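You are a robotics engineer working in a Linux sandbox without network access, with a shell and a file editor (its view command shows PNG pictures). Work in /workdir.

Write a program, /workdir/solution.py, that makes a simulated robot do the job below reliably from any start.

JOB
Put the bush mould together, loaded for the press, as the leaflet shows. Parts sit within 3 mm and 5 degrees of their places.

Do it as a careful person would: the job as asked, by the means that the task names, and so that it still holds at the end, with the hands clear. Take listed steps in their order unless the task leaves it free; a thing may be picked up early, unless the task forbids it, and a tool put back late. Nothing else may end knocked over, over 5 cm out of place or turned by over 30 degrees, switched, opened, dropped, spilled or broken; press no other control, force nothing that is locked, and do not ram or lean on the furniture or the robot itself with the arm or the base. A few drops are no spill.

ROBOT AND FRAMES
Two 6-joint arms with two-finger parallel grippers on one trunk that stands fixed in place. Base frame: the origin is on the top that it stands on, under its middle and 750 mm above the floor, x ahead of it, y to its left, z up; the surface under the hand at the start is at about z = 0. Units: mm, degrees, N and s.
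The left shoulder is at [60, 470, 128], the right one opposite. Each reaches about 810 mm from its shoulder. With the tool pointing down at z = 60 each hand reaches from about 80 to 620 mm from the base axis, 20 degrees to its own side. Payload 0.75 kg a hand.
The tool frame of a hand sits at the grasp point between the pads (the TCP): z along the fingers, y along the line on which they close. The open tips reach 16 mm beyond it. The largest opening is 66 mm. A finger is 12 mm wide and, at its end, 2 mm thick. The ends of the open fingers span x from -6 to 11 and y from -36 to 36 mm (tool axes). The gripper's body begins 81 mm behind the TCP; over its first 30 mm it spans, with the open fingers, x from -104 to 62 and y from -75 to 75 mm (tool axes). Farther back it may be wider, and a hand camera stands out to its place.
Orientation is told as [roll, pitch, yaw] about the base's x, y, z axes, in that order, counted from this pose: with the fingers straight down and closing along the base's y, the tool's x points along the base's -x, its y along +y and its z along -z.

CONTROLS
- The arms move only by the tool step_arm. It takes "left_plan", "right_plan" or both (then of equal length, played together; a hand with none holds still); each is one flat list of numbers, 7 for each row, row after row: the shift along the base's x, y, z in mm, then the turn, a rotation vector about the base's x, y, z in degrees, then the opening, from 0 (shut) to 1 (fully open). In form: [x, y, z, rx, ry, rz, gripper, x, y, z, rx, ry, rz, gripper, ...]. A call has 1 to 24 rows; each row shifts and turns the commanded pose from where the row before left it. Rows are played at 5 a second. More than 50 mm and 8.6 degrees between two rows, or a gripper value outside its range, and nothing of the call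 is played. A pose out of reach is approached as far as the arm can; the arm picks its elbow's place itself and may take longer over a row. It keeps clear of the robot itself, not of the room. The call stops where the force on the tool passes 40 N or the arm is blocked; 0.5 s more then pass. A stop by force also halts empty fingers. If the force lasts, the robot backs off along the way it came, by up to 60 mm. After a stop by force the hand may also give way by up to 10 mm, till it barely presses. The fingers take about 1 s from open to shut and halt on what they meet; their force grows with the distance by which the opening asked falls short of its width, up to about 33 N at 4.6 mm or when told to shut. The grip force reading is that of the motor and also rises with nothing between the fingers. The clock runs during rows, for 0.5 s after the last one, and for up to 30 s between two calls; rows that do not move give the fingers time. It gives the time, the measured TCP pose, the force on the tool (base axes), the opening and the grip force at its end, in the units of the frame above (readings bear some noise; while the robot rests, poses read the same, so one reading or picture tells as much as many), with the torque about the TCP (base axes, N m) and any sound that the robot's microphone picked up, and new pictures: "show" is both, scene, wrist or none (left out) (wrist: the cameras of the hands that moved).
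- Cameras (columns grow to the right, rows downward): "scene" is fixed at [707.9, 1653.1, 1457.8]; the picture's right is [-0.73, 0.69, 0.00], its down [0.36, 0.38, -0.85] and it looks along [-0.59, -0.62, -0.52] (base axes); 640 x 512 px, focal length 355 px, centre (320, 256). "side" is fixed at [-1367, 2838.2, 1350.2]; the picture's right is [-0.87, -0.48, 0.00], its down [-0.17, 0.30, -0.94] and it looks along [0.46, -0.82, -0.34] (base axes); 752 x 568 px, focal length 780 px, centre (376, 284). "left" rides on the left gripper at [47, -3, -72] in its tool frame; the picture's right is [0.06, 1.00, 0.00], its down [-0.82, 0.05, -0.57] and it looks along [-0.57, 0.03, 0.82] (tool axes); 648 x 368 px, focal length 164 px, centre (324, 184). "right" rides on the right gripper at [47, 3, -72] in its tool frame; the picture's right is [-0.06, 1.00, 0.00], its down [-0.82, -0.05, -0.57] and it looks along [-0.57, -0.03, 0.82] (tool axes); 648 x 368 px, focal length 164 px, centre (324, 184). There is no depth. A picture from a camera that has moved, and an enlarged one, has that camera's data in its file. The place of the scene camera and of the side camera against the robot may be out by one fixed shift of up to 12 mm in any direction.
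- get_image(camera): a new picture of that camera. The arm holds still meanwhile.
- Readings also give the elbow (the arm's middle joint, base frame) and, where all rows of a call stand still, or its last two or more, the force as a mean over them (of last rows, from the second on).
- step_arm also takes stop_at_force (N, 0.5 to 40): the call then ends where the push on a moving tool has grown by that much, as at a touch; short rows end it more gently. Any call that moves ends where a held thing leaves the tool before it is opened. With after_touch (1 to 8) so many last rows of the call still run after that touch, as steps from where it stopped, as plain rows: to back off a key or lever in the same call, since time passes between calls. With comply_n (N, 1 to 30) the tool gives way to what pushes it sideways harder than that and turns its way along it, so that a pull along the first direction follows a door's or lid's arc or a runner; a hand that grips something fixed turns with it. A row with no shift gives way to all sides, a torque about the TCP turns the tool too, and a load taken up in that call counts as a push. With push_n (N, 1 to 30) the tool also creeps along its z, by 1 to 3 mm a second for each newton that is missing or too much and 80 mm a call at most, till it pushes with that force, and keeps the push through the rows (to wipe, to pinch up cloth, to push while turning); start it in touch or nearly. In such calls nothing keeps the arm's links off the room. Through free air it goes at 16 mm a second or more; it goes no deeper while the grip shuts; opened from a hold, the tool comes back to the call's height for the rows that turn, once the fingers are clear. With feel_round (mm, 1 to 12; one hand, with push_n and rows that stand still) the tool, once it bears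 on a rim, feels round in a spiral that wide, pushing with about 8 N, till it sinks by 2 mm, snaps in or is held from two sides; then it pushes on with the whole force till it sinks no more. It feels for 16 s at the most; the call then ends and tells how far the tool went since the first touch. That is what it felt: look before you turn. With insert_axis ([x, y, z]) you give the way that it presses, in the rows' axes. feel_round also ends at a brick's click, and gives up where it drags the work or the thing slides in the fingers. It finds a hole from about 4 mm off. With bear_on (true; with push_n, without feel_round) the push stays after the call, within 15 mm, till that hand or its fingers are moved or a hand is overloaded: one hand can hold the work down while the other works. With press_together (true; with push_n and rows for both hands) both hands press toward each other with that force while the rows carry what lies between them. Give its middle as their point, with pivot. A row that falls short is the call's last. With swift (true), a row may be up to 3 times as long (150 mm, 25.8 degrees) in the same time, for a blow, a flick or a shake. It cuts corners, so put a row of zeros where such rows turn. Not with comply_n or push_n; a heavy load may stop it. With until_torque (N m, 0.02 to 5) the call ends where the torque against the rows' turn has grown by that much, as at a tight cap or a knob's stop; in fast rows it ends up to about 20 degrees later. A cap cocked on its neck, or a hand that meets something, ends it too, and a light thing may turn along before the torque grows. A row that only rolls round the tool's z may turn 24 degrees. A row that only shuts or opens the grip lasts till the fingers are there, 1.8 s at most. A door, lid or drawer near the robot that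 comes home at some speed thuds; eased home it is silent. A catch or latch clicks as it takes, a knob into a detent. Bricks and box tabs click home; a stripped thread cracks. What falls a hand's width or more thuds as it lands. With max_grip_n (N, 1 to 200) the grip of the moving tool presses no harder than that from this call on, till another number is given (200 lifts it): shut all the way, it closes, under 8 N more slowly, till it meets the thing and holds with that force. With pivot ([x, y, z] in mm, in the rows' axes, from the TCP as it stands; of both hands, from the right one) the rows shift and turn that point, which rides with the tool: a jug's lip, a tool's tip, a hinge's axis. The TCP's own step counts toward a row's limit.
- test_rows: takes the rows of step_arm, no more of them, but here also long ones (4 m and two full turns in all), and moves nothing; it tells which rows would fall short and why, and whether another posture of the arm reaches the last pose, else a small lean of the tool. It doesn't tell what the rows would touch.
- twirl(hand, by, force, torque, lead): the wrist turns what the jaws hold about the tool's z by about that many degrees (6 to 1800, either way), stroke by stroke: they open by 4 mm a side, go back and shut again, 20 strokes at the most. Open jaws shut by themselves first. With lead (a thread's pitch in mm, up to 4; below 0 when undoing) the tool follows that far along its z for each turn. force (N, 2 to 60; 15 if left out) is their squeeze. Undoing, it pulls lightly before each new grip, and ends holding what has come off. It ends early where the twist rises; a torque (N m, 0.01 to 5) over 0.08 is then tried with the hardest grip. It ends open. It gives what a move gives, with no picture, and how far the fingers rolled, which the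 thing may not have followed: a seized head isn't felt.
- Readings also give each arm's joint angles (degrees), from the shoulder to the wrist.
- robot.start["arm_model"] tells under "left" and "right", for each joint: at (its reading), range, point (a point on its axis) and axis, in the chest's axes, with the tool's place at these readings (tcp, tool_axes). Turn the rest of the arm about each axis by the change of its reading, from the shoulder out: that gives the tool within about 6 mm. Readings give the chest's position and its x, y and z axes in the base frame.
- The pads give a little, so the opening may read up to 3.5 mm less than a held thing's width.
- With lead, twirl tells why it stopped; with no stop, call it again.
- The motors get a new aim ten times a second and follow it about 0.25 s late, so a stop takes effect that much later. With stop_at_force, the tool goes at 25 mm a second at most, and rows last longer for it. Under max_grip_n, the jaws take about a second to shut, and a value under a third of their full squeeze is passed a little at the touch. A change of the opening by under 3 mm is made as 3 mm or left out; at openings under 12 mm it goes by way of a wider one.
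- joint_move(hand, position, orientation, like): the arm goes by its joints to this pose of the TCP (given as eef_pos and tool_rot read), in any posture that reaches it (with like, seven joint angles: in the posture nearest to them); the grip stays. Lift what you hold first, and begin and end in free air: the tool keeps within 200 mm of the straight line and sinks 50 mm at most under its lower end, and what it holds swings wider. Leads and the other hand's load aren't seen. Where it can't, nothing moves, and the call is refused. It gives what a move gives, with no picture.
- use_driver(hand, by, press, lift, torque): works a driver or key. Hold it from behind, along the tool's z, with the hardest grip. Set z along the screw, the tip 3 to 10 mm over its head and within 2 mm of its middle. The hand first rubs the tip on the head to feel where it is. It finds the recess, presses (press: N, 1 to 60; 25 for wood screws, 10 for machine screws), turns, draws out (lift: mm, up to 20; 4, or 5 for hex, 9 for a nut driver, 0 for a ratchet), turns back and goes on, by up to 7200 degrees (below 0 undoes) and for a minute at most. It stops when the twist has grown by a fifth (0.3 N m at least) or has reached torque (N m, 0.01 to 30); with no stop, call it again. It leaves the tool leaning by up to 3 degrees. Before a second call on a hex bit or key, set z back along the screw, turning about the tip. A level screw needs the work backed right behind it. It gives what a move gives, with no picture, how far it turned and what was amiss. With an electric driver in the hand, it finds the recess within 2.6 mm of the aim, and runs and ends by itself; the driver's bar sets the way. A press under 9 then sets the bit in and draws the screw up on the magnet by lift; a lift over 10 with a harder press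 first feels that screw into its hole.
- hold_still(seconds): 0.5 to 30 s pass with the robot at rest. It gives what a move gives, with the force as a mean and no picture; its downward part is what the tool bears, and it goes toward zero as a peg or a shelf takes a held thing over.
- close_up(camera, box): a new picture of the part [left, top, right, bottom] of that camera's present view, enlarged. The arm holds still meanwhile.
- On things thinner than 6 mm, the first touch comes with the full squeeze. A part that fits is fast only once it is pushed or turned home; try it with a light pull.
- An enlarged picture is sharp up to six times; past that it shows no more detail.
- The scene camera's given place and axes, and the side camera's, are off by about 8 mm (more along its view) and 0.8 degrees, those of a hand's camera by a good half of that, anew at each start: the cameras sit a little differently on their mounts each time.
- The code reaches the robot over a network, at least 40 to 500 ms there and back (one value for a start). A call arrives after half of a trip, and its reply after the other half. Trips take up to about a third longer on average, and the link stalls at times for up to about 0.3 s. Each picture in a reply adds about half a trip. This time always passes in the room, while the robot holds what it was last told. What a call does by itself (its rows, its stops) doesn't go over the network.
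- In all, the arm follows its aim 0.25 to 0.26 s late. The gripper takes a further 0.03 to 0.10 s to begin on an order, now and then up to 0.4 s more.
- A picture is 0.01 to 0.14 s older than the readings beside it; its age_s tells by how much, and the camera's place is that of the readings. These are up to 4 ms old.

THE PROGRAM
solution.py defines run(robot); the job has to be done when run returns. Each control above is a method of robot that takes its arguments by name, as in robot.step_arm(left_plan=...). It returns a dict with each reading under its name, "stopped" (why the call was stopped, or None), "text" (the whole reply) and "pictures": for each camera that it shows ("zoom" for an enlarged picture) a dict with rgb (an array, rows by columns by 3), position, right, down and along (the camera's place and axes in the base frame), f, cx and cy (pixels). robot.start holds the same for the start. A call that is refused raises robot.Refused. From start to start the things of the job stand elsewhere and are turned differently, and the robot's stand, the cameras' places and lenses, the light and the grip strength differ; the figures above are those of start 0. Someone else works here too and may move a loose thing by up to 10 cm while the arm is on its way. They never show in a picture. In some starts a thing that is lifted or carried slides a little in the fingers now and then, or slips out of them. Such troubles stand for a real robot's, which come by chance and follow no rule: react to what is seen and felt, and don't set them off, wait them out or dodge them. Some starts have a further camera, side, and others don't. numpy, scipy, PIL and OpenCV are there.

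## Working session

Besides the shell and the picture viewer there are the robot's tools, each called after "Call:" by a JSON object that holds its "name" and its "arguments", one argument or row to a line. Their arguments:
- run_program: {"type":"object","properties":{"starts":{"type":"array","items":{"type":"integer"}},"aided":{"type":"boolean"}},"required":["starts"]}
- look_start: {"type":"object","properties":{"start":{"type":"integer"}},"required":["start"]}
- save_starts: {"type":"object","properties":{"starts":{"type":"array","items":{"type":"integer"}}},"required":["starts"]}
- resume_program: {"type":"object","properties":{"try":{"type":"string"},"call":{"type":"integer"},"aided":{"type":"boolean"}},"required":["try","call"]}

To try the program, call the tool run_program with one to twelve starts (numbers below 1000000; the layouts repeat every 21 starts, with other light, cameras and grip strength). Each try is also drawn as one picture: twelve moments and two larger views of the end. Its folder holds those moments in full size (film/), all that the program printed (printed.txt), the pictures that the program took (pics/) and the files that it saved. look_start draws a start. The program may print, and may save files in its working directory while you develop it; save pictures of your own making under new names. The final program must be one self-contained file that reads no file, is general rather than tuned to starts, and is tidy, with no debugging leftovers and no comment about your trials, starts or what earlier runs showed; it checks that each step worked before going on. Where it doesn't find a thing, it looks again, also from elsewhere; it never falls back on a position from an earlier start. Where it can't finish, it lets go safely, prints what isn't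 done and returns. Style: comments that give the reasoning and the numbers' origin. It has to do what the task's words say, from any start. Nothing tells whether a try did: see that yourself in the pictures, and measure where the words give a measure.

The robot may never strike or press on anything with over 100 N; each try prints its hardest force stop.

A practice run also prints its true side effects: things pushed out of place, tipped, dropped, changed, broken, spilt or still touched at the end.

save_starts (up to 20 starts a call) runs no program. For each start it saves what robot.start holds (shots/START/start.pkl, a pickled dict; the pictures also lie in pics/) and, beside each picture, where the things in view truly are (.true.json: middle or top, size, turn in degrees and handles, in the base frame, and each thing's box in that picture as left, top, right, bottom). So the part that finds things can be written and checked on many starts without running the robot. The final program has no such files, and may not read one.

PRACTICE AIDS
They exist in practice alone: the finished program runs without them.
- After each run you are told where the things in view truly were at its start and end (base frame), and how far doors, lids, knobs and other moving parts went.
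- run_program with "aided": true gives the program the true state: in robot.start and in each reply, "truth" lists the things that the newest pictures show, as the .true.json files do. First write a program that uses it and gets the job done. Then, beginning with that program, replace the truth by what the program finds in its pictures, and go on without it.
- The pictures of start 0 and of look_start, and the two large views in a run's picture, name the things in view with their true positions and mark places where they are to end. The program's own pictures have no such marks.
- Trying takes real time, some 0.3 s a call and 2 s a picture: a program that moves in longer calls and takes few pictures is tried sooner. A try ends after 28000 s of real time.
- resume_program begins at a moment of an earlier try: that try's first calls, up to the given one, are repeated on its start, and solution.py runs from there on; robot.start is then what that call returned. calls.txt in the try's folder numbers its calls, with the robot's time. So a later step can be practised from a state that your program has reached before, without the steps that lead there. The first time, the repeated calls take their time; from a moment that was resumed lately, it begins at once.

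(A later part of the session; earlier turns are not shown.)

```bash
cd /workdir; cat src/50*
```

```text
# ---------------------------------------------------------------- the job

class Place:
    """Where a part goes, in the base's frame. From `entry` mm above it something guides it."""

    def __init__(self, kind, T, entry):
        self.kind, self.T, self.entry = kind, T, entry
        self.yaws = np.arange(24) * 15 * DEG if kind.is_round else (0, np.pi)
        self.body = None        # the part that was let go here


def leaflet_places():
    """The leaflet's steps 2 to 9. Each begins on the right, where fewer parts can easily be brought."""
    top = BASE.height / 2
    guide_tops, core_tops = (top - HOLE_DEPTH + pin.height for pin in (GUIDE_PIN, CORE_PIN))
    cavity_top = top + CAVITY_PLATE.height
    pot_top = cavity_top + POT_PLATE.height
    charge_top = pot_top - POT_DEPTH + CHARGE.height
    # The plunger plate's holes begin 12 mm above the plunger's face.
    steps = [(GUIDE_PIN, GUIDE_X, top - HOLE_DEPTH, top), (CORE_PIN, CORE_X, top - HOLE_DEPTH, top),
             (TUBE, CORE_X, top, core_tops), (CAVITY_PLATE, [0], top, guide_tops),
             (SHELL, CORE_X, top, cavity_top), (POT_PLATE, [0], cavity_top, guide_tops),
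             (CHARGE, CHARGE_X, pot_top - POT_DEPTH, pot_top), (PLUNGER_PLATE, [0], charge_top, guide_tops - 12)]
    return [Place(kind, flat(x, 0, foot + kind.height / 2), mouth - foot) for kind, xs, foot, mouth in steps for x in xs]


def is_plate(kind):
    return kind.length > 100


def top_plate(bodies):
    return [body for body in bodies if is_plate(body.kind)][-1]


def span(held):
    """How wide a held part is between the fingers."""
    return held.kind.length if abs(held.T[1, 0]) > 0.7 else held.kind.width


def room_to_open(held):
    """An opening that leaves 5 mm on either side of a part."""
    return min(MAX_OPENING, span(held) + 10)


def upended(T, up):
    """A round part's pose with that end called its top which points along `up`."""
    return T if T[:3, 2] @ up > 0 else T @ pose(np.diag([1.0, -1, -1]))


def grasp(body, yaw, lean):
    """The tool pose that takes a body by its top, and the body's pose in that tool frame."""
    kind, T = body.kind, body.T
    corner = 6 * abs(np.sin(lean))      # a leaning fingertip's corner is that much below its middle
    if tilt_of(T) < 45 * DEG:
        T = upended(T, UP)
        R, depth = T[:3, :3] @ attitude(yaw, lean), kind.bite / 2 - corner
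    else:
        R, depth = attitude(np.arctan2(T[1, 2], T[0, 2]) + yaw, lean), min(5, kind.width / 2 - 2 - corner)
        T = upended(T, -R[:, 2] * (1, 1, 0))
    tip = apply(T, (kind.height - kind.bite) / 2 * UP) + R[:, 2] * depth / np.cos(lean)
    tool = pose(R, tip - R @ TIP)
    return tool, Body(kind, inverse(tool) @ T)


class Option:
    """A way to do something, and how easy it is for the arm (see Job.ease)."""

    def __init__(self, ease=-np.inf, **what):
        self.ease = ease
        self.__dict__.update(what)

    def __bool__(self):
        return bool(self.ease > -np.inf)


def easiest(options):
    return max(options, key=lambda option: option.ease, default=Option())


HOVER = 16.0        # a held part's height over its entry while the camera looks
EASY_ENOUGH = 20.0  # of 21.3: no need to look for a better way


class Job(Bench):
    def __init__(self, robot):
        super().__init__(robot)
        self.to_do = leaflet_places()
        self.tried = []     # grasps for the present place: one that has failed is second choice

    # -- planning

    def ease(self, arm, tool, opening, rise, bodies, held=None):
        """Points for working at a pose and `rise` mm above it: up to 12 for clearance, 4.5 for
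        slack in the joints and 4.8 for a bent elbow, which places the tool more precisely."""
        q = arm.solve(tool)
        high = None if q is None else arm.solve(shifted(tool, rise * UP), q)
        if high is None:
            return -np.inf
        hand = hand_solids(tool, opening, held)
        bottom = lowest(hand)
        # What is lower than the fingertips can't be met on the way down.
        obstacles = Obstacles([solid for solid in solids_of(bodies) if highest([solid]) > bottom - 0.5])
        clear = min(obstacles.clearance(hand), lowest(hand[2:]))
        if clear < 2.5:
            return -np.inf
        return (min(clear, 12) + 0.3 * min(arm.slack(q), arm.slack(high), 15)
                + 0.12 * min(min(q[2], high[2]) / DEG - 20, 40) - (0.02 * abs(q[3]) + 0.004 * abs(q[5])) / DEG)

    def plan_seat(self, arm, held, place):
        """How to turn a held part for its place."""
        if span(held) > held.kind.width + 1:    # by its ends a charge is only taken out of a tight spot
            return Option()
        target = self.base @ place.T
        rim = highest(solids_of([top_plate(self.built())]))
        # What the part goes over ends up between the fingers with it.
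        bodies = [body for body in self.bodies() if is_plate(body.kind) or norm((body.T - target)[:2, 3]) > 5]
        options = []
        for yaw in place.yaws:
            seat = place.T @ flat(0, 0, 0, yaw)
            tool = self.base @ seat @ inverse(held.T)
            # It is let go that much above its place, so that the fingertips stay above the rim.
            height = max(0.0, rim + 0.8 - lowest(finger_solids(tool, room_to_open(held))))
            if height < place.entry - 2 or held.kind is CHARGE:
                rise = place.entry + HOVER + 8 - height
                ease = self.ease(arm, shifted(tool, height * UP), room_to_open(held), rise, bodies)
                options.append(Option(ease, seat=seat, height=height))
        return easiest(options)

    def plan_spot(self, arm, held, spot):
        """How to stand a held part on a free spot, or else to lay it there with room to turn it up."""
        kind, bodies, options = held.kind, self.bodies(), []
        x, _, z = FINGERS_DOWN @ held.T[:3, 2]
        lying = pose(attitude(0, wrap(np.arctan2(-z, x), np.pi)) @ held.T[:3, :3], kind.width / 2 * UP)
        obstacles = Obstacles(solids_of(bodies))
        for rest, yaw in itertools.product([kind.rest] + [lying] * kind.is_round, np.arange(12) * 30 * DEG):
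            body = Body(kind, flat(*spot, 0, yaw) @ rest)
            if obstacles.clearance(solids_of([body])) > 20:
                tools = [body.T @ inverse(held.T)] + [grasp(body, 0, 45 * DEG)[0]] * (rest is lying)
                ease = min(self.ease(arm, tool, room_to_open(held), 50, bodies) for tool in tools)
                options.append(Option(ease - 3 * (rest is lying), T=body.T))
        return easiest(options)

    def free_spots(self, kind):
        """Places with room round them, those first that are within easy reach of both arms."""
        obstacles = Obstacles(solids_of(self.bodies()))
        disc = post((0, 1, kind.width / 2 + 10), (0, 60, kind.width / 2 + 25))
        spots = [(x, y) for x in range(130, 440, 25) for y in range(-400, 301, 25)
                 if obstacles.clearance([(disc, flat(x, y))]) > 15]
        return sorted(spots, key=lambda spot: abs(spot[1]) + 0.5 * abs(spot[0] - 170))

    def plan_pick(self, body, onward):
        """The arm and grasp for a body; `onward(arm, held)` plans what follows with it."""
        kind, options = body.kind, []
        others = [other for other in self.bodies() if other is not body]
        upright = tilt_of(body.T) < 45 * DEG
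        yaws = np.arange(0, 360, 15 if upright and kind.is_round else 90 if kind is CHARGE else 180) * DEG
        # A lying part has to turn by a right angle: half of it before the grasp, half after.
        for lean in (0, 10, 20, -12, 30, -24, -34, 40, -44, 50) if upright else (45, -45, 40, -40, 50, 25, -25, 0):
            for arm in self.arms:
                picks = []
                for yaw in yaws:
                    tool, held = grasp(body, yaw, lean * DEG)
                    ease = self.ease(arm, tool, room_to_open(held), kind.bite + 45, others)
                    ease -= 5 * sum(norm(gap(tool, T) / np.r_[[25 * DEG] * 3, 10, 10, 10]) < 1 for T in self.tried)
                    picks.append(Option(ease, arm=arm, body=body, yaw=yaw, lean=lean * DEG, held=held))
                for pick in [easiest(picks)] if upright and kind.is_round else picks:
                    if pick:
                        pick.then = onward(arm, pick.held)
                        pick.ease = (pick.ease + pick.then.ease - 0.1 * abs(lean)) / 2
                        options.append(pick)
            if easiest(options).ease > EASY_ENOUGH - 0.1 * abs(lean) - 1:
                break
        return easiest(options)

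    def plan(self, place):
        """The part to fetch for a place: straight there, or else by way of a free spot."""
        def seat(arm, held):
            return self.plan_seat(arm, held, place)

        parts = [body for body in self.loose if body.kind is place.kind]
        if not parts:
            raise Surprise("no %s is in sight" % place.kind.name)
        # One that has missed its place would be in the way of the next.
        parts = [body for body in parts if (np.abs(apply(inverse(self.base), body.T[:3, 3])[:2])
                                            < (BASE.length / 2, BASE.width / 2)).all()] or parts
        direct = easiest(self.plan_pick(body, seat) for body in parts)
        if direct.ease > 12:
            return direct
        for spot in self.free_spots(place.kind)[:12:2]:
            relay = easiest(self.plan_pick(body, lambda arm, held: self.plan_spot(arm, held, spot)) for body in parts)
            if relay.ease > direct.ease and self.plan_pick(Body(place.kind, relay.then.T), seat).ease > max(direct.ease, 12):
                return relay
        if not direct:
            raise Surprise("neither arm can bring the %s to its place" % place.kind.name)
        return direct

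    # -- picking

    def look_at(self, arm, body):
        """Measure a loose part from close by. It may have been moved since the survey."""
        kind, others = body.kind, [other for other in self.bodies() if other is not body]
        view = arm.picture(apply(body.T, body.shape.corners()), 18)
        spread = np.r_[0.7 * DEG, 0.7 * DEG, 10 * DEG, 10, 10, 2.5]
        starts = [shifted(body.T, (x, y, 0)) for x, y in ((0, 0), (4, 0), (-4, 0), (0, 4), (0, -4))]
        match = best(fit(body.shape, T, [view], spread, 2.5, 0.3, others, body.T) for T in starts)
        # From straight above a part may glare white; then only a very good fit counts.
        if match.merit() < (FOUND if has_colour(kind, match.T, [view], others) else 0.68):
            self.misses.append(body)
            raise Surprise("the %s isn't where it was" % kind.name)
        body.T = match.T

    def pick(self, plan):
        arm, body, kind = plan.arm, plan.body, plan.body.kind
        self.tried.append(grasp(body, plan.yaw, plan.lean)[0])
        arm.grip = room_to_open(plan.held)
        self.travel(arm, shifted(self.tried[-1], (kind.bite + 25) * UP))
        self.look_at(arm, body)
        tool = grasp(body, plan.yaw, plan.lean)[0]
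        over = highest(solids_of([body])) + 3 - lowest(finger_solids(tool, 0))
        arm.approach(shifted(tool, over * UP), [TIP], 1.5)
        arm.slide(shifted(tool, 2.5 * UP), free=False)
        for limit in (14, 9, 8, 8):     # the joints' friction alone may leave the first move 10 mm short
            miss = apply(arm.tool(), TIP) - apply(tool, TIP)
            if norm(miss) > limit:
                raise Surprise("the fingers met something on their way down to the %s" % kind.name)
            if abs(miss @ tool[:3, 1]) < 0.8 and norm(miss[:2]) < 1.5 and miss[2] < 1.2:
                break
            arm.step(tool, [TIP])
        arm.set_grip(0, rest=2, max_grip_n=15 if kind is CHARGE else 200)
        self.loose.remove(body)
        # The pads centre the part between them.
        T = inverse(arm.tool()) @ (upended(body.T, -tool[:3, 2]) if kind.is_round else body.T)
        arm.held = Body(kind, shifted(T, -apply(T, (kind.height - kind.bite) / 2 * UP) * (0, 1, 0)))
        self.check_hold(arm)

    def check_hold(self, arm):
        """The opening reads up to 3.5 mm less than a held thing's width."""
        held = arm.held
        if not -5.5 < arm.opening - span(held) < 2:
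            arm.held, arm.grip = None, min(MAX_OPENING, max(arm.opening + 6, room_to_open(held)))
            raise Surprise("the fingers stand %.1f mm apart, so they don't hold the %s" % (arm.opening, held.kind.name))

    def look_in_hand(self, arm, view):
        """Measure how the held part sits. The pads leave it free to slide and turn along them.

        Unless it has slipped, it is within a degree and a millimetre of where it was taken. Steel
        over steel shows faintly, so a pose far from there has to fit clearly better.
        """
        held, axes = arm.held, np.kron(np.eye(2), view.tool[:3, :3])
        T = view.tool @ held.T
        firm, loose = (axes @ np.diag(np.r_[np.array(turns) * DEG, shifts] ** 2) @ axes.T for turns, shifts in
                       (((0.7, 0.7, 0.7), (1, 0.5, 1.5)), ((1.5, 8, 1.5), (5, 0.8, 5))))
        match = fit(held.kind.gripped, T, [view], firm, 1, 0.2)
        starts = [T] if match.merit() > 0.68 else [
            nudge(T, np.r_[angle * DEG * view.tool[:3, 1], 0, 0, -drop])
            for drop in (0, 3, 6, 9, 13) for angle in (0, 7, -7, 15, -15)]
        slipped = best(fit(held.kind.gripped, start, [view], loose, 2.5, 0.2) for start in starts)
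        if slipped.merit() > match.merit() + 0.05:
            match = slipped
        if match.merit() < 0.35:
            raise Trouble("the %s doesn't show between the fingers as it should" % held.kind.name)
        held.T = inverse(view.tool) @ match.T

    # -- placing

    def look_at_mould(self, view, members, part):
        """The base's pose as a picture of the mould's `members` has it; `part` goes on them."""
        mould, spread = Assembly(members), np.r_[0.3 * DEG, 0.3 * DEG, 2 * DEG, 5, 5, 1.5]
        match = best(fit(mould, self.base, [view], spread, reach, 0.4, [part]) for reach in (1.5, 4))
        if match.merit() < 0.45:
            raise Surprise("the mould isn't where it was")
        base = match.T
        if norm((base - self.base)[:2, 3]) > 4:
            self.base = level(base)
        if is_plate(part.kind):
            return base
        # The plate that takes a small part has a play of its own on the guide pins.
        plate = top_plate(members)
        others = [part] + [Body(body.kind, base @ body.T) for body in members if body is not plate]
        spread = np.r_[[0.3 * DEG] * 3, 0.8, 0.8, 0.5]
        base = fit(plate.shape, base @ plate.T, [view], spread, 1.2, 0.2, others).T @ inverse(plate.T)
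        if part.kind is CHARGE:
            # For the pot plate that is up to 2 mm lengthwise; a charge has room to make up half of it.
            along = base[:3, 0]
            return shifted(base, np.clip((self.base - base)[:3, 3] @ along / 2, -1.2, 1.2) * along)
        return base

    def hover(self, arm, place, plan):
< truncated lines 290-348 >
...t has been led.
        The soft joints push with about 1.5 N for each mm that the command lies beyond what the
        part meets, so 10 mm at a time stays gentle.
        """
        goal, push = shifted(goal, (arm.tool() - goal)[:3, 3] * (0.5, 0.5, 0)), 0
        height = arm.tool()[2, 3] - goal[2, 3]
        while push <= 8 and height > 1.5 and is_well():
            arm.slide(shifted(goal, max(0, height - 10) * UP), 11, False, push)
            before, height = height, arm.tool()[2, 3] - goal[2, 3]
            push = 0 if height < before - 1.5 else push + 4
        return height < 3

    def thread(self, arm, place, seat):
        """Lower a plate along the guide pins to `seat`; tells whether it got there.

        Where one hole catches, the plate turns between the pads, and from 3.3 degrees on (1.4 mm
        of play in 24) it wedges. So it is seen before each step, and at 2 degrees its lower end
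        is raised again.
        """
        def ends():
            self.check_hold(arm)
            self.look_in_hand(arm, arm.picture())
            return apply(arm.tool() @ arm.held.T, [(x, 0, 0) for x in GUIDE_X])[:, 2] - seat[2, 3]

        for _ in range(4):
            if self.lower(arm, seat @ inverse(arm.held.T), lambda: np.ptp(ends()) < 2 * DEG * np.ptp(GUIDE_X)):
                return True
            height = ends().max()
            arm.slide(shifted(seat @ inverse(arm.held.T), height * UP), 4, False)
            # It may have caught on a pin's very top, or have left the hand at too steep a lean.
            if height > place.entry - 3 or not self.plan_seat(arm, arm.held, place):
                break
        return False

    def let_go(self, arm, in_pot=False):
        """A charge hangs free over the pot, whose walls leave the fingers 1 mm a side to open."""
        held, arm.held = arm.held, None
        if not in_pot:
            arm.relax()
        arm.set_grip(span(held) + 2.2 if in_pot else room_to_open(held), rest=2)
        arm.slide(shifted(arm.tool(), (held.kind.bite + 14) * UP), free=False)

    def insert(self, arm, place):
        """Put the held part in its place."""
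        kind = place.kind
        for _ in range(5):
            plan, base = self.aim(arm, place)
            seated = base @ plan.seat @ inverse(arm.held.T)
            mouth, release = (shifted(seated, height * UP) for height in (place.entry, plan.height))
            if is_plate(kind):
                arm.slide(shifted(mouth, (HOVER + 6) * UP), 16)
            ends = GUIDE_X if is_plate(kind) else (0,) if kind.is_round else (15, -15)
            leading = apply(arm.held.T, [(x, 0, -kind.height / 2) for x in ends])
            if kind is CHARGE:
                # The pot leaves it 4 mm of play and the fingers no room: it falls the last 11 mm.
                arm.approach(shifted(release, 2.5 * UP), leading, 0.95)
                is_in = -2 < (arm.tool() - release)[2, 3] < 4.5 and arm.off_line(release, leading) < 1.3
            elif is_plate(kind):
                is_in = self.enter(arm, mouth, leading, 0.9) and self.thread(arm, place, release @ arm.held.T)
            else:
                is_in = self.enter(arm, mouth, leading, 0.6) and self.lower(arm, release)
            self.check_hold(arm)
            if is_in:
                self.put(place, plan.seat)
                return self.let_go(arm, kind is CHARGE)
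            print("The %s came to rest %.0f mm above its place; aiming again." % (kind.name, (arm.tool() - seated)[2, 3]))
            arm.relax()
            arm.slide(shifted(arm.tool(), ((mouth - arm.tool())[2, 3] + HOVER + 6) * UP), 6, False)
        raise Trouble("the %s doesn't go in" % kind.name)

    def viewpoints(self, point, slant):
        """Poses from which a hand's camera looks down on a point, `slant` off the vertical and
        from 200 mm; the easiest first, and the arm that is there."""
        # Only so far ahead of the tool's axis is there neither the picture's rim nor a finger.
        options, ahead = [], np.clip(slant, 8 * DEG, 20 * DEG)
        for arm, yaw in itertools.product(self.arms, yaw_of(self.base) + np.array([90, -90, 55, -55, 125, -125]) * DEG):
            R = attitude(yaw, slant - ahead)
            tool = pose(R, point - R @ (arm.mount[:3, 3] + 200 * np.array([-np.sin(ahead), 0, np.cos(ahead)])))
            ease = self.ease(arm, tool, MAX_OPENING, 30, self.bodies()) + 10 * (arm is self.active)
            options.append(Option(ease, arm=arm, tool=tool))
        if not any(options):
            raise Surprise("neither camera gets a view of the mould")
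        return sorted(filter(None, options), key=lambda option: -option.ease)

    def measure(self, arm, place):
        """How the part that was put in last sits, in the base's frame.

        The edges of a part that is home lie close to those of its seat and can draw a fit away,
        so a raised pose has to fit clearly better: all the more in the pot, whose walls are dark.
        """
        kind, seat, members = place.kind, place.body.T, self.mould[:-1]
        half = np.array([max(50, kind.length / 2), 35, kind.height / 2])
        points = apply(self.base @ place.T, cuboid(*zip(-half, half)).corners)
        view = arm.picture(np.vstack([points, apply(self.base, BASE.shape.corners())]) if is_plate(kind) else points, 6)
        base = self.look_at_mould(view, members, Body(kind, self.base @ seat))
        if is_plate(kind):
            # Pins and plates can lean together, so only the base itself tells where the place is.
            base = fit(BASE.shape, base, [view], np.r_[[0.3 * DEG] * 3, 2, 2, 0.5], 2, 0.25, self.built(base)[1:]).T
        others, play = self.built(base)[:-1], 2.5 if kind is CHARGE else 1.5 if is_plate(kind) else 0.6
        spread = np.r_[0.4 * DEG, 0.4 * DEG, play * DEG, play, play, 0.5]
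        home = fit(kind.shape, base @ seat, [view], spread, 1.5, 0.25, others)
        spread = np.r_[4 * DEG, 4 * DEG, 2 * play * DEG, 2 * play, 2 * play, 8]
        raised = best(fit(kind.shape, shifted(base @ seat, height * UP), [view], spread, 2.0, 0.25, others)
                      for height in np.arange(2, place.entry + 3, 4.0))
        match = raised if raised.merit() > home.merit() + (0.17 if kind is CHARGE else 0.05) else home
        match.T = inverse(base) @ match.T
        return match

    def measure_charges(self):
        """Where each charge in the pot lies, and the shift that would take it to its place.

        From one side the pot's dark walls can pass for a charge's edge, so it is seen from two.
        """
        members = [body for body in self.mould if body.kind is not CHARGE]
        base, views = self.base, []
        seats = [base @ body.T for body in self.mould if body.kind is CHARGE]
        pot = apply(base @ top_plate(members).T, cuboid((-65, 65), (-28, 28), (0, 10)).corners)
        for slant in (8, -8):
            option = self.viewpoints(pot.mean(0), slant * DEG)[0]
            self.travel(option.arm, option.tool)
            views.append(option.arm.picture(pot, 6))
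            views[-1].align(self.look_at_mould(views[-1], members, Body(CHARGE, seats[-1])), base)
        others = [Body(body.kind, base @ body.T) for body in members]
        spread = np.r_[0.4 * DEG, 0.4 * DEG, 4 * DEG, 2.5, 2.5, 0.5]
        # The pot leaves a charge 5 mm of play lengthwise and 4 mm across.
        starts = [flat(x, y) for x in (-5, -2.5, 0, 2.5, 5) for y in (-3, 0, 3)]
        found = [best(fit(CHARGE.shape, seat @ start, views, spread, 1.5, 0.25, others) for start in starts).T
                 for seat in seats]
        if any(abs(wrap(yaw_of(T) - yaw_of(seat))) > 5 * DEG for T, seat in zip(found, seats)):
            print("A rubber charge lies more than 5 degrees askew in the pot.")
        return [(T, (seat - T)[:3, 3] * (1, 1, 0)) for T, seat in zip(found, seats)]

    def drag(self, T, shift):
        """Shift a charge that lies at T in the pot, with the shut fingertips pressed on its top."""
        top, options = apply(T, CHARGE.height / 2 * UP), []
        for arm, yaw in itertools.product(self.arms, yaw_of(T) + np.arange(4) * 90 * DEG):
            tool = pose(attitude(yaw, 0), top - attitude(yaw, 0) @ TIP)
            options.append(Option(self.ease(arm, shifted(tool, 2 * UP), 0, 50, self.bodies()), arm=arm, tool=tool))
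        if not any(options):
            return
        arm, tool = easiest(options).arm, easiest(options).tool
        arm.grip = 0
        self.travel(arm, shifted(tool, 30 * UP))
        arm.approach(shifted(tool, 4 * UP), [TIP], 1.5)
        arm.step(shifted(tool, -2 * UP), [TIP], False, 2)
        arm.haul(shift, 2.5)
        arm.slide(shifted(arm.tool(), 25 * UP), free=False)

    def centre_charges(self):
        """Letting go of one charge can shift the other, so each time all are measured. They are
        brought to within 2 of the 3 mm allowed, since the plunger plate may still shift the pot."""
        for drags_left in reversed(range(12)):
            T, shift = max(self.measure_charges(), key=lambda found: norm(found[1]))
            if norm(shift) < 2:
                return
            if drags_left:
                self.drag(T, shift)
        print("A rubber charge still lies %.1f mm off its place." % norm(shift))

    def put(self, place, T):
        place.body = Body(place.kind, T)
        self.mould.append(place.body)

    def take_out(self, place):
        self.mould.remove(place.body)
        place.body = None

    def shift_plate(self, place, T):
        """Take a plate that is down, but at T in the base's frame, by its sides and draw it to the middle."""
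        seat, body = place.body.T, Body(place.kind, self.base @ T)
        self.take_out(place)
        self.loose.append(body)
        plan = self.plan_pick(body, lambda arm, held: self.plan_seat(arm, held, place))
        if not plan:
            raise Surprise("neither hand gets at the %s" % place.kind.name)
        self.pick(plan)
        plan.arm.haul(self.base[:3, :2] @ (seat - T)[:2, 3])
        self.put(place, seat)
        self.let_go(plan.arm)

    def verify(self, place, shifts_left=3):
        """A part has to sit within 3 mm and 5 degrees; else, seen so thrice, it counts as loose again."""
        kind = place.kind
        # At 45 degrees heights show as well as shifts; but then the pot's walls mirror a charge.
        for option in self.viewpoints((self.base @ place.T)[:3, 3], (8 if kind is CHARGE else 45) * DEG)[:3]:
            self.travel(option.arm, option.tool)
            match = self.measure(option.arm, place)
            off = gap(match.T, place.body.T)
            if match.merit() < 0.35:
                continue
            if kind is CHARGE and abs(off[5]) < 2:      # on the pot's floor no fingers get round it again
                return self.centre_charges()
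            # What goes on a plate adds its own play, so a plate may use only half of the 3 mm.
            if is_plate(kind) and abs(off[5]) < 2 and norm(off[3:5]) > 1.5 and shifts_left:
                self.shift_plate(place, match.T)
                return self.verify(place, shifts_left - 1)
            if norm(off[3:]) < 2.5 and norm(off[:2] if kind.is_round else off[:3]) < 4 * DEG:
                return
        self.take_out(place)
        if match.merit() < 0.35:
            raise Surprise("the %s doesn't show in its place" % kind.name)
        self.loose.append(Body(kind, self.base @ match.T))
        raise Trouble("the %s sits %.1f mm and %.1f degrees off its place" % (kind.name, norm(off[3:]), norm(off[:3]) / DEG))

    def stand(self, arm, plan):
        """Stand the held part on the top, as `plan_spot` planned it."""
        kind = arm.held.kind
        self.travel(arm, shifted(plan.T @ inverse(arm.held.T), 30 * UP))
        self.check_hold(arm)
        self.look_in_hand(arm, arm.picture(apply(arm.tool() @ arm.held.T, kind.shape.corners()), 15))
        tool = plan.T @ inverse(arm.held.T)
        arm.approach(shifted(tool, 3 * UP), [TIP], 3)
        arm.step(shifted(tool, -1.5 * UP), [TIP], free=False)
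        self.loose.append(Body(kind, shifted(plan.T, (arm.tool() - tool)[:3, 3] * (1, 1, 0))))
        self.let_go(arm)

    def empty_hand(self, arm):
        """Stand what a hand holds on a free spot, or else lay it down there as it hangs."""
        self.check_hold(arm)
        spots = sorted(self.free_spots(arm.held.kind), key=lambda spot: norm(spot - arm.tool()[:2, 3]))
        for spot in spots[:30:3]:
            plan = self.plan_spot(arm, arm.held, spot)
            if plan.ease > 12:
                return self.stand(arm, plan)
        for spot in spots:
            tool = pose(arm.tool()[:3, :3], (*spot, 0))
            tool = shifted(tool, -lowest(hand_solids(tool, arm.opening, arm.held)) * UP)
            if self.ease(arm, tool, room_to_open(arm.held), 50, self.bodies()) > 0:
                self.travel(arm, shifted(tool, 30 * UP))
                self.lower(arm, tool)
                self.forget()
                return self.let_go(arm)
        raise Trouble("there is no spot to put down the %s" % arm.held.kind.name)

    # -- the whole

    def bring(self, place):
        for _ in range(3):
            plan = self.plan(place)
            self.pick(plan)
            if hasattr(plan.then, "seat"):
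                return self.insert(plan.arm, place)
            self.stand(plan.arm, plan.then)
        raise Trouble("the %s doesn't get any nearer to its place" % place.kind.name)

    def fill(self, place):
        """One try at a place, from wherever the last one ended."""
        for arm in self.arms:
            if arm.held:
                self.empty_hand(arm)
        if not (self.stock_known and (place.body or any(body.kind is place.kind for body in self.loose))):
            self.take_stock([later for later in self.to_do if not later.body])
            # A part that slipped out over its place may have dropped right in; `verify` will tell.
            for body in self.loose[:]:
                if body.kind is place.kind and not place.body and norm((body.T - self.base @ place.T)[:3, 3]) < 8:
                    self.loose.remove(body)
                    self.put(place, place.T)
        if not place.body:
            self.bring(place)
        self.verify(place)

    def assemble(self):
        self.calibrate()
        while self.to_do:
            self.persist(self.fill, 14, self.to_do[0])
            self.to_do, self.tried = self.to_do[1:], []

    def persist(self, action, tries, *arguments):
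        for left in reversed(range(tries)):
            try:
                return action(*arguments)
            except (Trouble, self.robot.Refused) as trouble:
                if not left:
                    raise Trouble(trouble)
                print("Trying again: %s." % trouble)
                if isinstance(trouble, Surprise):
                    self.forget()

    def withdraw(self, arm):
        if arm.held:
            self.empty_hand(arm)
        self.park(arm)
```

```bash
cd /workdir; sed -n 286,352p src/50_job.py; cat src/90_run.py; cat src/00_head.py
```

```text
            return shifted(base, np.clip((self.base - base)[:3, 3] @ along / 2, -1.2, 1.2) * along)
        return base

    def hover(self, arm, place, plan):
        """A pose near a place from which the camera sees both the held part and the mould."""
        kind, (along, across) = place.kind, self.base[:3, :2].T
        tool = shifted(self.base @ plan.seat @ inverse(arm.held.T), (place.entry + HOVER) * UP)
        if kind is CHARGE:
            # Only an end of the pot tells where it lies lengthwise: the one on the camera's side.
            return shifted(tool, (22 * np.sign(tool[:3, 0] @ along) - place.T[0, 3]) * along)
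        if is_plate(kind):
            # A plate would hide the mould, so it hovers beside it, rather far than near.
            bodies = self.bodies()
            sides = [(abs(side), shifted(tool, side * across + 0.3 * abs(side) * UP)) for side in (130, -130, 95, -95)]
            return max(sides, key=lambda side: side[0] / 7 + self.ease(arm, side[1], arm.opening, 10, bodies, arm.held))[1]
        return tool

    def aim(self, arm, place):
        """Hover over a place and see the held part and the mould in one picture, so that what
        the arm is off by drops out. Returns the plan and the base's pose as seen."""
        kind = place.kind
        for _ in range(3):
            plan = self.plan_seat(arm, arm.held, place)
            if not plan:
                raise Trouble("the %s can't reach its place as it sits in the hand" % kind.name)
            self.travel(arm, self.hover(arm, place, plan))
            self.check_hold(arm)
            before, part = arm.held.T, arm.tool() @ arm.held.T
            below = pose(self.base[:3, :3], part[:3, 3] - (place.entry + HOVER) * UP)
            points = np.vstack([apply(below, cuboid((-45, 45), (-30, 30), (0, 12)).corners),
                                apply(part, kind.shape.corners())])
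            view = arm.picture(None if is_plate(kind) else points, 4)
            self.look_in_hand(arm, view)
            base = self.look_at_mould(view, self.mould, Body(kind, view.tool @ arm.held.T))
            if norm(gap(arm.held.T, before)[:3]) < 6 * DEG:
                return plan, base
        raise Trouble("the %s keeps turning in the fingers" % kind.name)

    def enter(self, arm, mouth, leading, within):
        """Start the held part into its place; tells whether it went in.

        With the tool at `mouth`, the part's `leading` points are level with what guides it. Each
        step strays by about 0.6 mm, so the part is only pushed while it is `within` so many mm of
        its line, and else moved across. A chamfer may need 10 N to draw it in.
        """
        arm.approach(shifted(mouth, 2.5 * UP), leading, within)
        self.check_hold(arm)
        push = 0
        for _ in range(14):
            height = arm.tool()[2, 3] - mouth[2, 3]
            if height < -3.5 or push > 12:
                break
            if height > -1.5 and arm.off_line(mouth, leading) > within + 0.3:
                arm.step(shifted(mouth, min(height + 0.3, 2) * UP), leading, free=False)
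            else:
                arm.step(shifted(mouth, (min(height, 0) - 2.5) * UP), leading, False, push)
                push += 4 * (arm.tool()[2, 3] - mouth[2, 3] > min(height, 0) - 1)
        return height < -3.5

    def lower(self, arm, goal, is_well=lambda: True):
        """Straight down to `goal`, while all is well; tells whether the tool got there, give or take 3 mm.

        The line lies halfway between where the part was seen to go and where it has been led.
        The soft joints push with about 1.5 N for each mm that the command lies beyond what the
        part meets, so 10 mm at a time stays gentle.
        """
        goal, push = shifted(goal, (arm.tool() - goal)[:3, 3] * (0.5, 0.5, 0)), 0


def run(robot):
    job = Job(robot)
    try:
        job.assemble()
        print("The mould is together and loaded.")
    except Trouble as trouble:
        print("Stopping, as %s. Not in the mould: %s." % (trouble, ", ".join(place.kind.name for place in job.to_do)))
    for arm in job.arms:
        try:
            job.persist(job.withdraw, 3, arm)
        except Trouble as trouble:
            print("The %s hand isn't clear: %s." % (arm.name, trouble))
"""Put the bush mould together as its leaflet shows.

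The parts have under a millimetre of play, while the arms' readings are off by several. So the
hands' cameras first calibrate the arms on the mould base, then survey the bench. Each part is
measured before it is gripped, seen in one picture with the mould before it goes in, lowered
gently, and measured again where it sits. Whatever fails is tried again from what is then seen.
"""
import itertools

import cv2
import numpy as np
from scipy.fft import fft2, ifft2
from scipy.optimize import least_squares, lsq_linear
from scipy.spatial import ConvexHull
from scipy.spatial.transform import Rotation
```

```bash
cd /workdir; cat src/40_bench.py
```

```text
# ---------------------------------------------------------------- the bench

BENCH = np.array([(-140, -560), (660, 475)])     # what the hands reach, short of the next job's things
LEAFLETS = np.array([(300, -400), (750, 850)])   # where a leaflet's foot could be in their way
ROUGH = np.r_[[4 * DEG] * 3, 20, 20, 15]         # how far off an uncalibrated camera may be
LYING_FLAT = np.r_[0.3 * DEG, 0.3 * DEG, 1, 30, 30, 1.0]
FOUND = 0.5     # merit from which a match counts; other things reach about 0.4, a part 0.6 to 0.9
PACE = 32       # mm a row between places: brisk, yet the lagging joints cut corners by little


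def level(base):
    return flat(*base[:2, 3], BASE.height / 2, yaw_of(base))


def has_colour(kind, T, views, others):
    """Black parts have a quarter of the top's brightness, brass has half its share of blue."""
    if not kind.colour:
        return True
    tints = np.vstack([view.tints(kind.shape, T, others) for view in views])
    if not len(tints):
        return False
    if kind.colour == "black":
        return np.percentile(tints.mean(1), 25) < 0.42
    return np.percentile(tints[:, 2] / (tints[:, 0] + 0.01), 25) < 0.7


def is_other_plate(kind, match, views, others):
    """The three plates have the same outline, so each one passes fairly well for the others."""
    return kind in PLATES and any(
        fit(other.shape, shifted(match.T, (other.height - kind.height) / 2 * UP), views, LYING_FLAT, 2.5, 0.7, others).merit()
        > match.merit() for other in PLATES if other is not kind)


class Bench:
    """Both arms and what is known to stand where."""

    def __init__(self, robot):
        self.robot = robot
        self.arms = [Arm(robot, "left"), Arm(robot, "right")]
        self.own = [Body(MAST, np.eye(4))] + [Body(ARM_FOOT, flat(*arm.shoulder[:2])) for arm in self.arms]
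        self.base = None
        self.mould = [Body(BASE, np.eye(4))]    # the base and the parts in it, in the base's frame
        self.scenery, self.loose = [], []
        self.misses = []        # parts that a close look didn't find where a survey had them
        self.floor = 100.0      # a hand in transit keeps ROOMY above this: at first the guide pins
        self.stock_known = False
        self.surveys, self.enough = 0, FOUND
        self.active = None

    def built(self, base=None):
        return [Body(body.kind, (self.base if base is None else base) @ body.T) for body in self.mould]

    def bodies(self):
        return self.own + self.scenery + self.loose + ([] if self.base is None else self.built())

    def forget(self):
        """Until the bench has been seen again, there may even be a plate on top of the guide pins."""
        self.floor, self.stock_known = 120.0, False

    # -- getting about

    def travel(self, arm, T):
        """Straight up out of tight places, across, and straight down to T; the other arm makes way."""
        if self.active not in (None, arm):
            self.park(self.active)
        self.active = arm
        obstacles = Obstacles(solids_of(self.bodies()))

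        def room(q):
            moving = hand_solids(arm.tool(q), max(arm.opening, arm.grip), arm.held)
            return min(obstacles.clearance(moving), lowest(moving) - self.floor)

        out, down = climb(arm, arm.q, room), climb(arm, arm.reach(T), room)[::-1]
        if not arm.aim_known:
            arm.follow(arm.timed(out, 10))
            arm.reset_aim()
            out = [arm.q]
        legs = [(out, 12), ([out[-1]] + way(arm, out[-1], down[0], room), PACE), (down, 12)]
        arm.follow(np.vstack([arm.timed(leg[1:], pace, leg[0]) for leg, pace in legs if len(leg) > 1]), rest=2)
        if norm(gap(arm.tool(), T)[3:]) > 25:       # friction alone leaves it up to 18 mm off
            raise Surprise("something holds the %s hand back" % arm.name)

    def park(self, arm):
        self.travel(arm, pose(attitude(0, 0), (230, arm.side * 380, 220)))
        self.active = None

    # -- calibration

    def sight_base(self, arm, view):
        """Find the base in a whole picture, then measure it in an enlarged one."""
        starts = candidates(BASE.shape, BASE.rest, np.pi, [view], *BENCH, 4)
        rough = best(fit(BASE.shape, T, [view], ROUGH, 6) for T in starts)
        if rough.merit() < 0.55:
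            return None
        view = arm.picture(apply(rough.T, BASE.shape.corners()))
        match = best(fit(BASE.shape, rough.T, [view], ROUGH, reach) for reach in (1.5, 3, 6))
        return (view, match) if match.merit() > 0.65 else None

    def sight_fingertips(self, arm):
        shape = fingertips_shape(arm.opening)
        view = arm.picture(apply(arm.tool(), shape.sharp[:, 0]), 10)
        starts = [view.tool @ pose(p=shift) for shift in itertools.product((-4, 0, 4), (-4, 0, 4), (-4, 4))]
        match = best(fit(shape, T, [view], np.r_[[0.5 * DEG] * 3, 5, 5, 5], 3, 0.2, None, view.tool) for T in starts)
        return [sighting(view, match)] if match.score > 0.72 else []

    def calibrate(self):
        """Each hand's camera looks at the mould base from seven sides, and at its own fingers."""
        sightings, fingertips = [], []

        def add(view, match):
            match.T = facing(match.T, self.base)
            sightings.append(sighting(view, match))
            self.base = calibrate(self.arms, sightings, fingertips, self.base)

        for arm in self.arms:
            arm.reset_aim()
            self.park(arm)
        for arm in self.arms:
            for x in (260, 140, 380):
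                self.travel(arm, pose(attitude(0, 0), (x, arm.side * 60, 220)))
                found = self.sight_base(arm, arm.picture())
                if found:
                    break
            else:
                raise Trouble("the %s hand's camera doesn't find the mould base" % arm.name)
            if self.base is None:
                self.base = level(facing(found[1].T, flat(0, 0, 0, -np.pi / 2)))
            fingertips += self.sight_fingertips(arm)
            add(*found)
            outward = np.arctan2(*(self.base[:3, 3] - arm.shoulder)[1::-1])
            for yaw, lean, distance, beyond in ((70, 0, 230, -70), (0, 12, 210, -30), (-80, 0, 230, -70),
                                                (-35, 30, 230, 0), (35, 35, 290, 0), (0, 20, 270, -70)):
                R = attitude(outward + yaw * DEG, lean * DEG)
                target = self.base[:3, 3] + beyond * np.array([np.cos(outward), np.sin(outward), 0])
                T = pose(R, target - R @ (arm.mount[:3, 3] + distance * np.array([-0.1, 0, 1])))
                if arm.solve(T) is None:
                    continue
                self.travel(arm, T)
                view, near = arm.picture(apply(self.base, BASE.shape.corners()), 20), self.base[:2, 3]
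                starts = candidates(BASE.shape, BASE.rest, np.pi, [view], near - 30, near + 30, 2) + [self.base]
                match = best(fit(BASE.shape, T, [view], ROUGH, reach) for T in starts for reach in (2, 5))
                if match.merit() > FOUND:
                    add(view, match)
            fingertips += self.sight_fingertips(arm)
        self.base = calibrate(self.arms, sightings, fingertips, self.base)

    # -- what stands where

    def survey(self):
        """Each camera sees its side of the bench strip by strip, from other places each time.

        The fingers are in the picture's lower half, so the upper one is taken, enlarged twice.
        """
        ahead, aside, inward = ((0, 200, 0), (-25, 130, 25), (20, 290, -20))[self.surveys % 3]
        self.surveys += 1
        views, half = [], np.array([WIDTH, HEIGHT]) / 4
        obstacles = Obstacles(solids_of(self.bodies()))
        for arm in sorted(self.arms, key=lambda arm: arm is not self.active):
            arm.grip = MAX_OPENING
            for x, lean in ((390, 25), (370, 0), (230, 0), (130, -8), (125, -30)):
                T = pose(attitude(-arm.side * inward * DEG, lean * DEG), (x + ahead, arm.side * aside, 200))
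                if arm.solve(T) is not None and obstacles.clearance(hand_solids(T, MAX_OPENING)) > ROOMY:
                    self.travel(arm, T)
                    views += [arm.enlarged(half * (i, 1) + (shift, 0), half) for i, shift in ((1, 12), (3, -12))]
        return views

    def recognise(self, kind, starts, views, count, reach=2.5, within=()):
        """Up to `count` things of a kind that the views show near the poses `starts`."""
        known = self.bodies()
        taken, found = [body for body in known if body not in within], []
        matches = [fit(kind.shape, T, views, LYING_FLAT, reach, 0.7, known)
                   for T in starts if not overlaps(Body(kind, T), taken)]
        for match, miss in itertools.product(matches, self.misses):
            match.score -= 0.1 * (miss.kind is kind and norm((match.T - miss.T)[:3, 3]) < 8)
        for match in sorted(matches, key=Match.merit, reverse=True):
            body = Body(kind, match.T)
            if (len(found) < count and match.merit() > self.enough and not overlaps(body, taken + found)
                    and has_colour(kind, match.T, views, known) and not is_other_plate(kind, match, views, known)):
                found.append(body)
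        return found

    def search(self, kind, rest, views, count, area=BENCH):
        """Things of a kind that lie as `rest`. A small outline fits in many places, so many are tried."""
        yaws = 0 if kind.is_round and tilt_of(rest) < 1 else np.pi
        starts = candidates(kind.shape, rest, yaws, views, *area, 8 if kind.length > 100 else 70)
        found = self.recognise(kind, starts, views, count)
        if tilt_of(rest) > 1:
            # Seen from one side only, a standing pin looks like one that lies with an end at its foot.
            upright = shifted(kind.rest, (rest[2, 3] - kind.width / 2) * UP)
            ends = [flat(*apply(body.T, along * kind.height * UP)[:2]) @ upright
                    for body in found for along in np.linspace(-0.6, 0.6, 13)]
            standing = self.recognise(kind, ends, views, count)
            found = standing + [body for body in found if not overlaps(body, standing)]
        return found[:count]

    def identify(self, views, places):
        """Find the mould, the scenery and the parts for `places`; returns those that are missing."""
        mould, wanted = Assembly(self.mould), [place.kind for place in places]
        match = fit(mould, self.base, views, LYING_FLAT, 3, 0.7)
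        if match.merit() < FOUND:
            starts = candidates(BASE.shape, BASE.rest, np.pi, views, *BENCH, 8)
            match = best([match] + [fit(mould, facing(T, self.base), views, LYING_FLAT, 3, 0.7) for T in starts])
        self.base = level(match.T)
        # Not every survey shows all the scenery (least of all the next job's leaflet), yet it is still there.
        blocks, leaflets = ([body for body in self.scenery if body.kind is kind] for kind in (BLOCK, LEAFLET))
        self.scenery, self.loose = [], []
        blocks = self.search(BLOCK, BLOCK.rest, views, 1) or blocks
        self.scenery += blocks
        # Only a leaflet's foot line lies level, and that tells little of where it ends.
        feet = candidates(LEAFLET.shape, flat(0, 0, 0, -30 * DEG), 60 * DEG, views, *LEAFLETS, 16)
        starts = [T @ flat(x, y) for T in feet for x in (0, 7, 14) for y in (-16, 0, 16)]
        found = self.recognise(LEAFLET, starts, views, 2, 4)
        self.scenery += (found + [body for body in leaflets if not overlaps(body, found)])[:2]

        def missing(kind):
            return wanted.count(kind) - sum(body.kind is kind for body in self.loose)

        # Large things come first, as their edges mimic small ones.
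        kinds = sorted(dict.fromkeys(wanted), key=lambda kind: -kind.length)
        for kind in kinds:
            if kind is GUIDE_PIN:
                starts = [block.T @ place for block in blocks for place in BLOCK_PLACES]
                self.loose += self.recognise(kind, starts, views, missing(kind), within=blocks)
            else:
                self.loose += self.search(kind, kind.rest, views, missing(kind))
        # What has slipped from a hand may have dropped into its place, or lie on its side or on top of something.
        for place in places[:1]:
            for shifts in ([flat(x, 0) for x in (0, 6, -6)], [flat(0, 0, z) for z in np.arange(5, place.entry, 5)]):
                if missing(place.kind):
                    starts = [self.base @ place.T @ shift for shift in shifts]
                    self.loose += self.recognise(place.kind, starts, views, 1, within=self.built())
        supports = [(0.0, BENCH)]
        for body in self.built() + blocks + self.loose:
            if body.kind.length > 100:
                corners = apply(body.T, body.shape.corners())
                supports.append((corners[:, 2].max(), (corners[:, :2].min(0), corners[:, :2].max(0))))
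        for (height, area), kind in itertools.product(supports, kinds):
            lying = [pose(turn([0, np.pi / 2, 0]), kind.width / 2 * UP)] if kind.is_round else []
            for rest in lying + [kind.rest]:
                if missing(kind):
                    self.loose += self.search(kind, shifted(rest, height * UP), views, missing(kind), area)
        return [kind for kind in kinds if missing(kind)]

    def take_stock(self, places):
        """While a part is missing, look from elsewhere and take ever weaker matches: a close look
        comes before any grasp."""
        views = []
        for self.enough in (FOUND, FOUND - 0.03, FOUND - 0.07):
            views += self.survey()
            if not self.identify(views, places):
                break
        # From now on it is enough to keep above the small parts (41 mm), wherever someone moves them.
        self.floor, self.stock_known = 32.0, True
```

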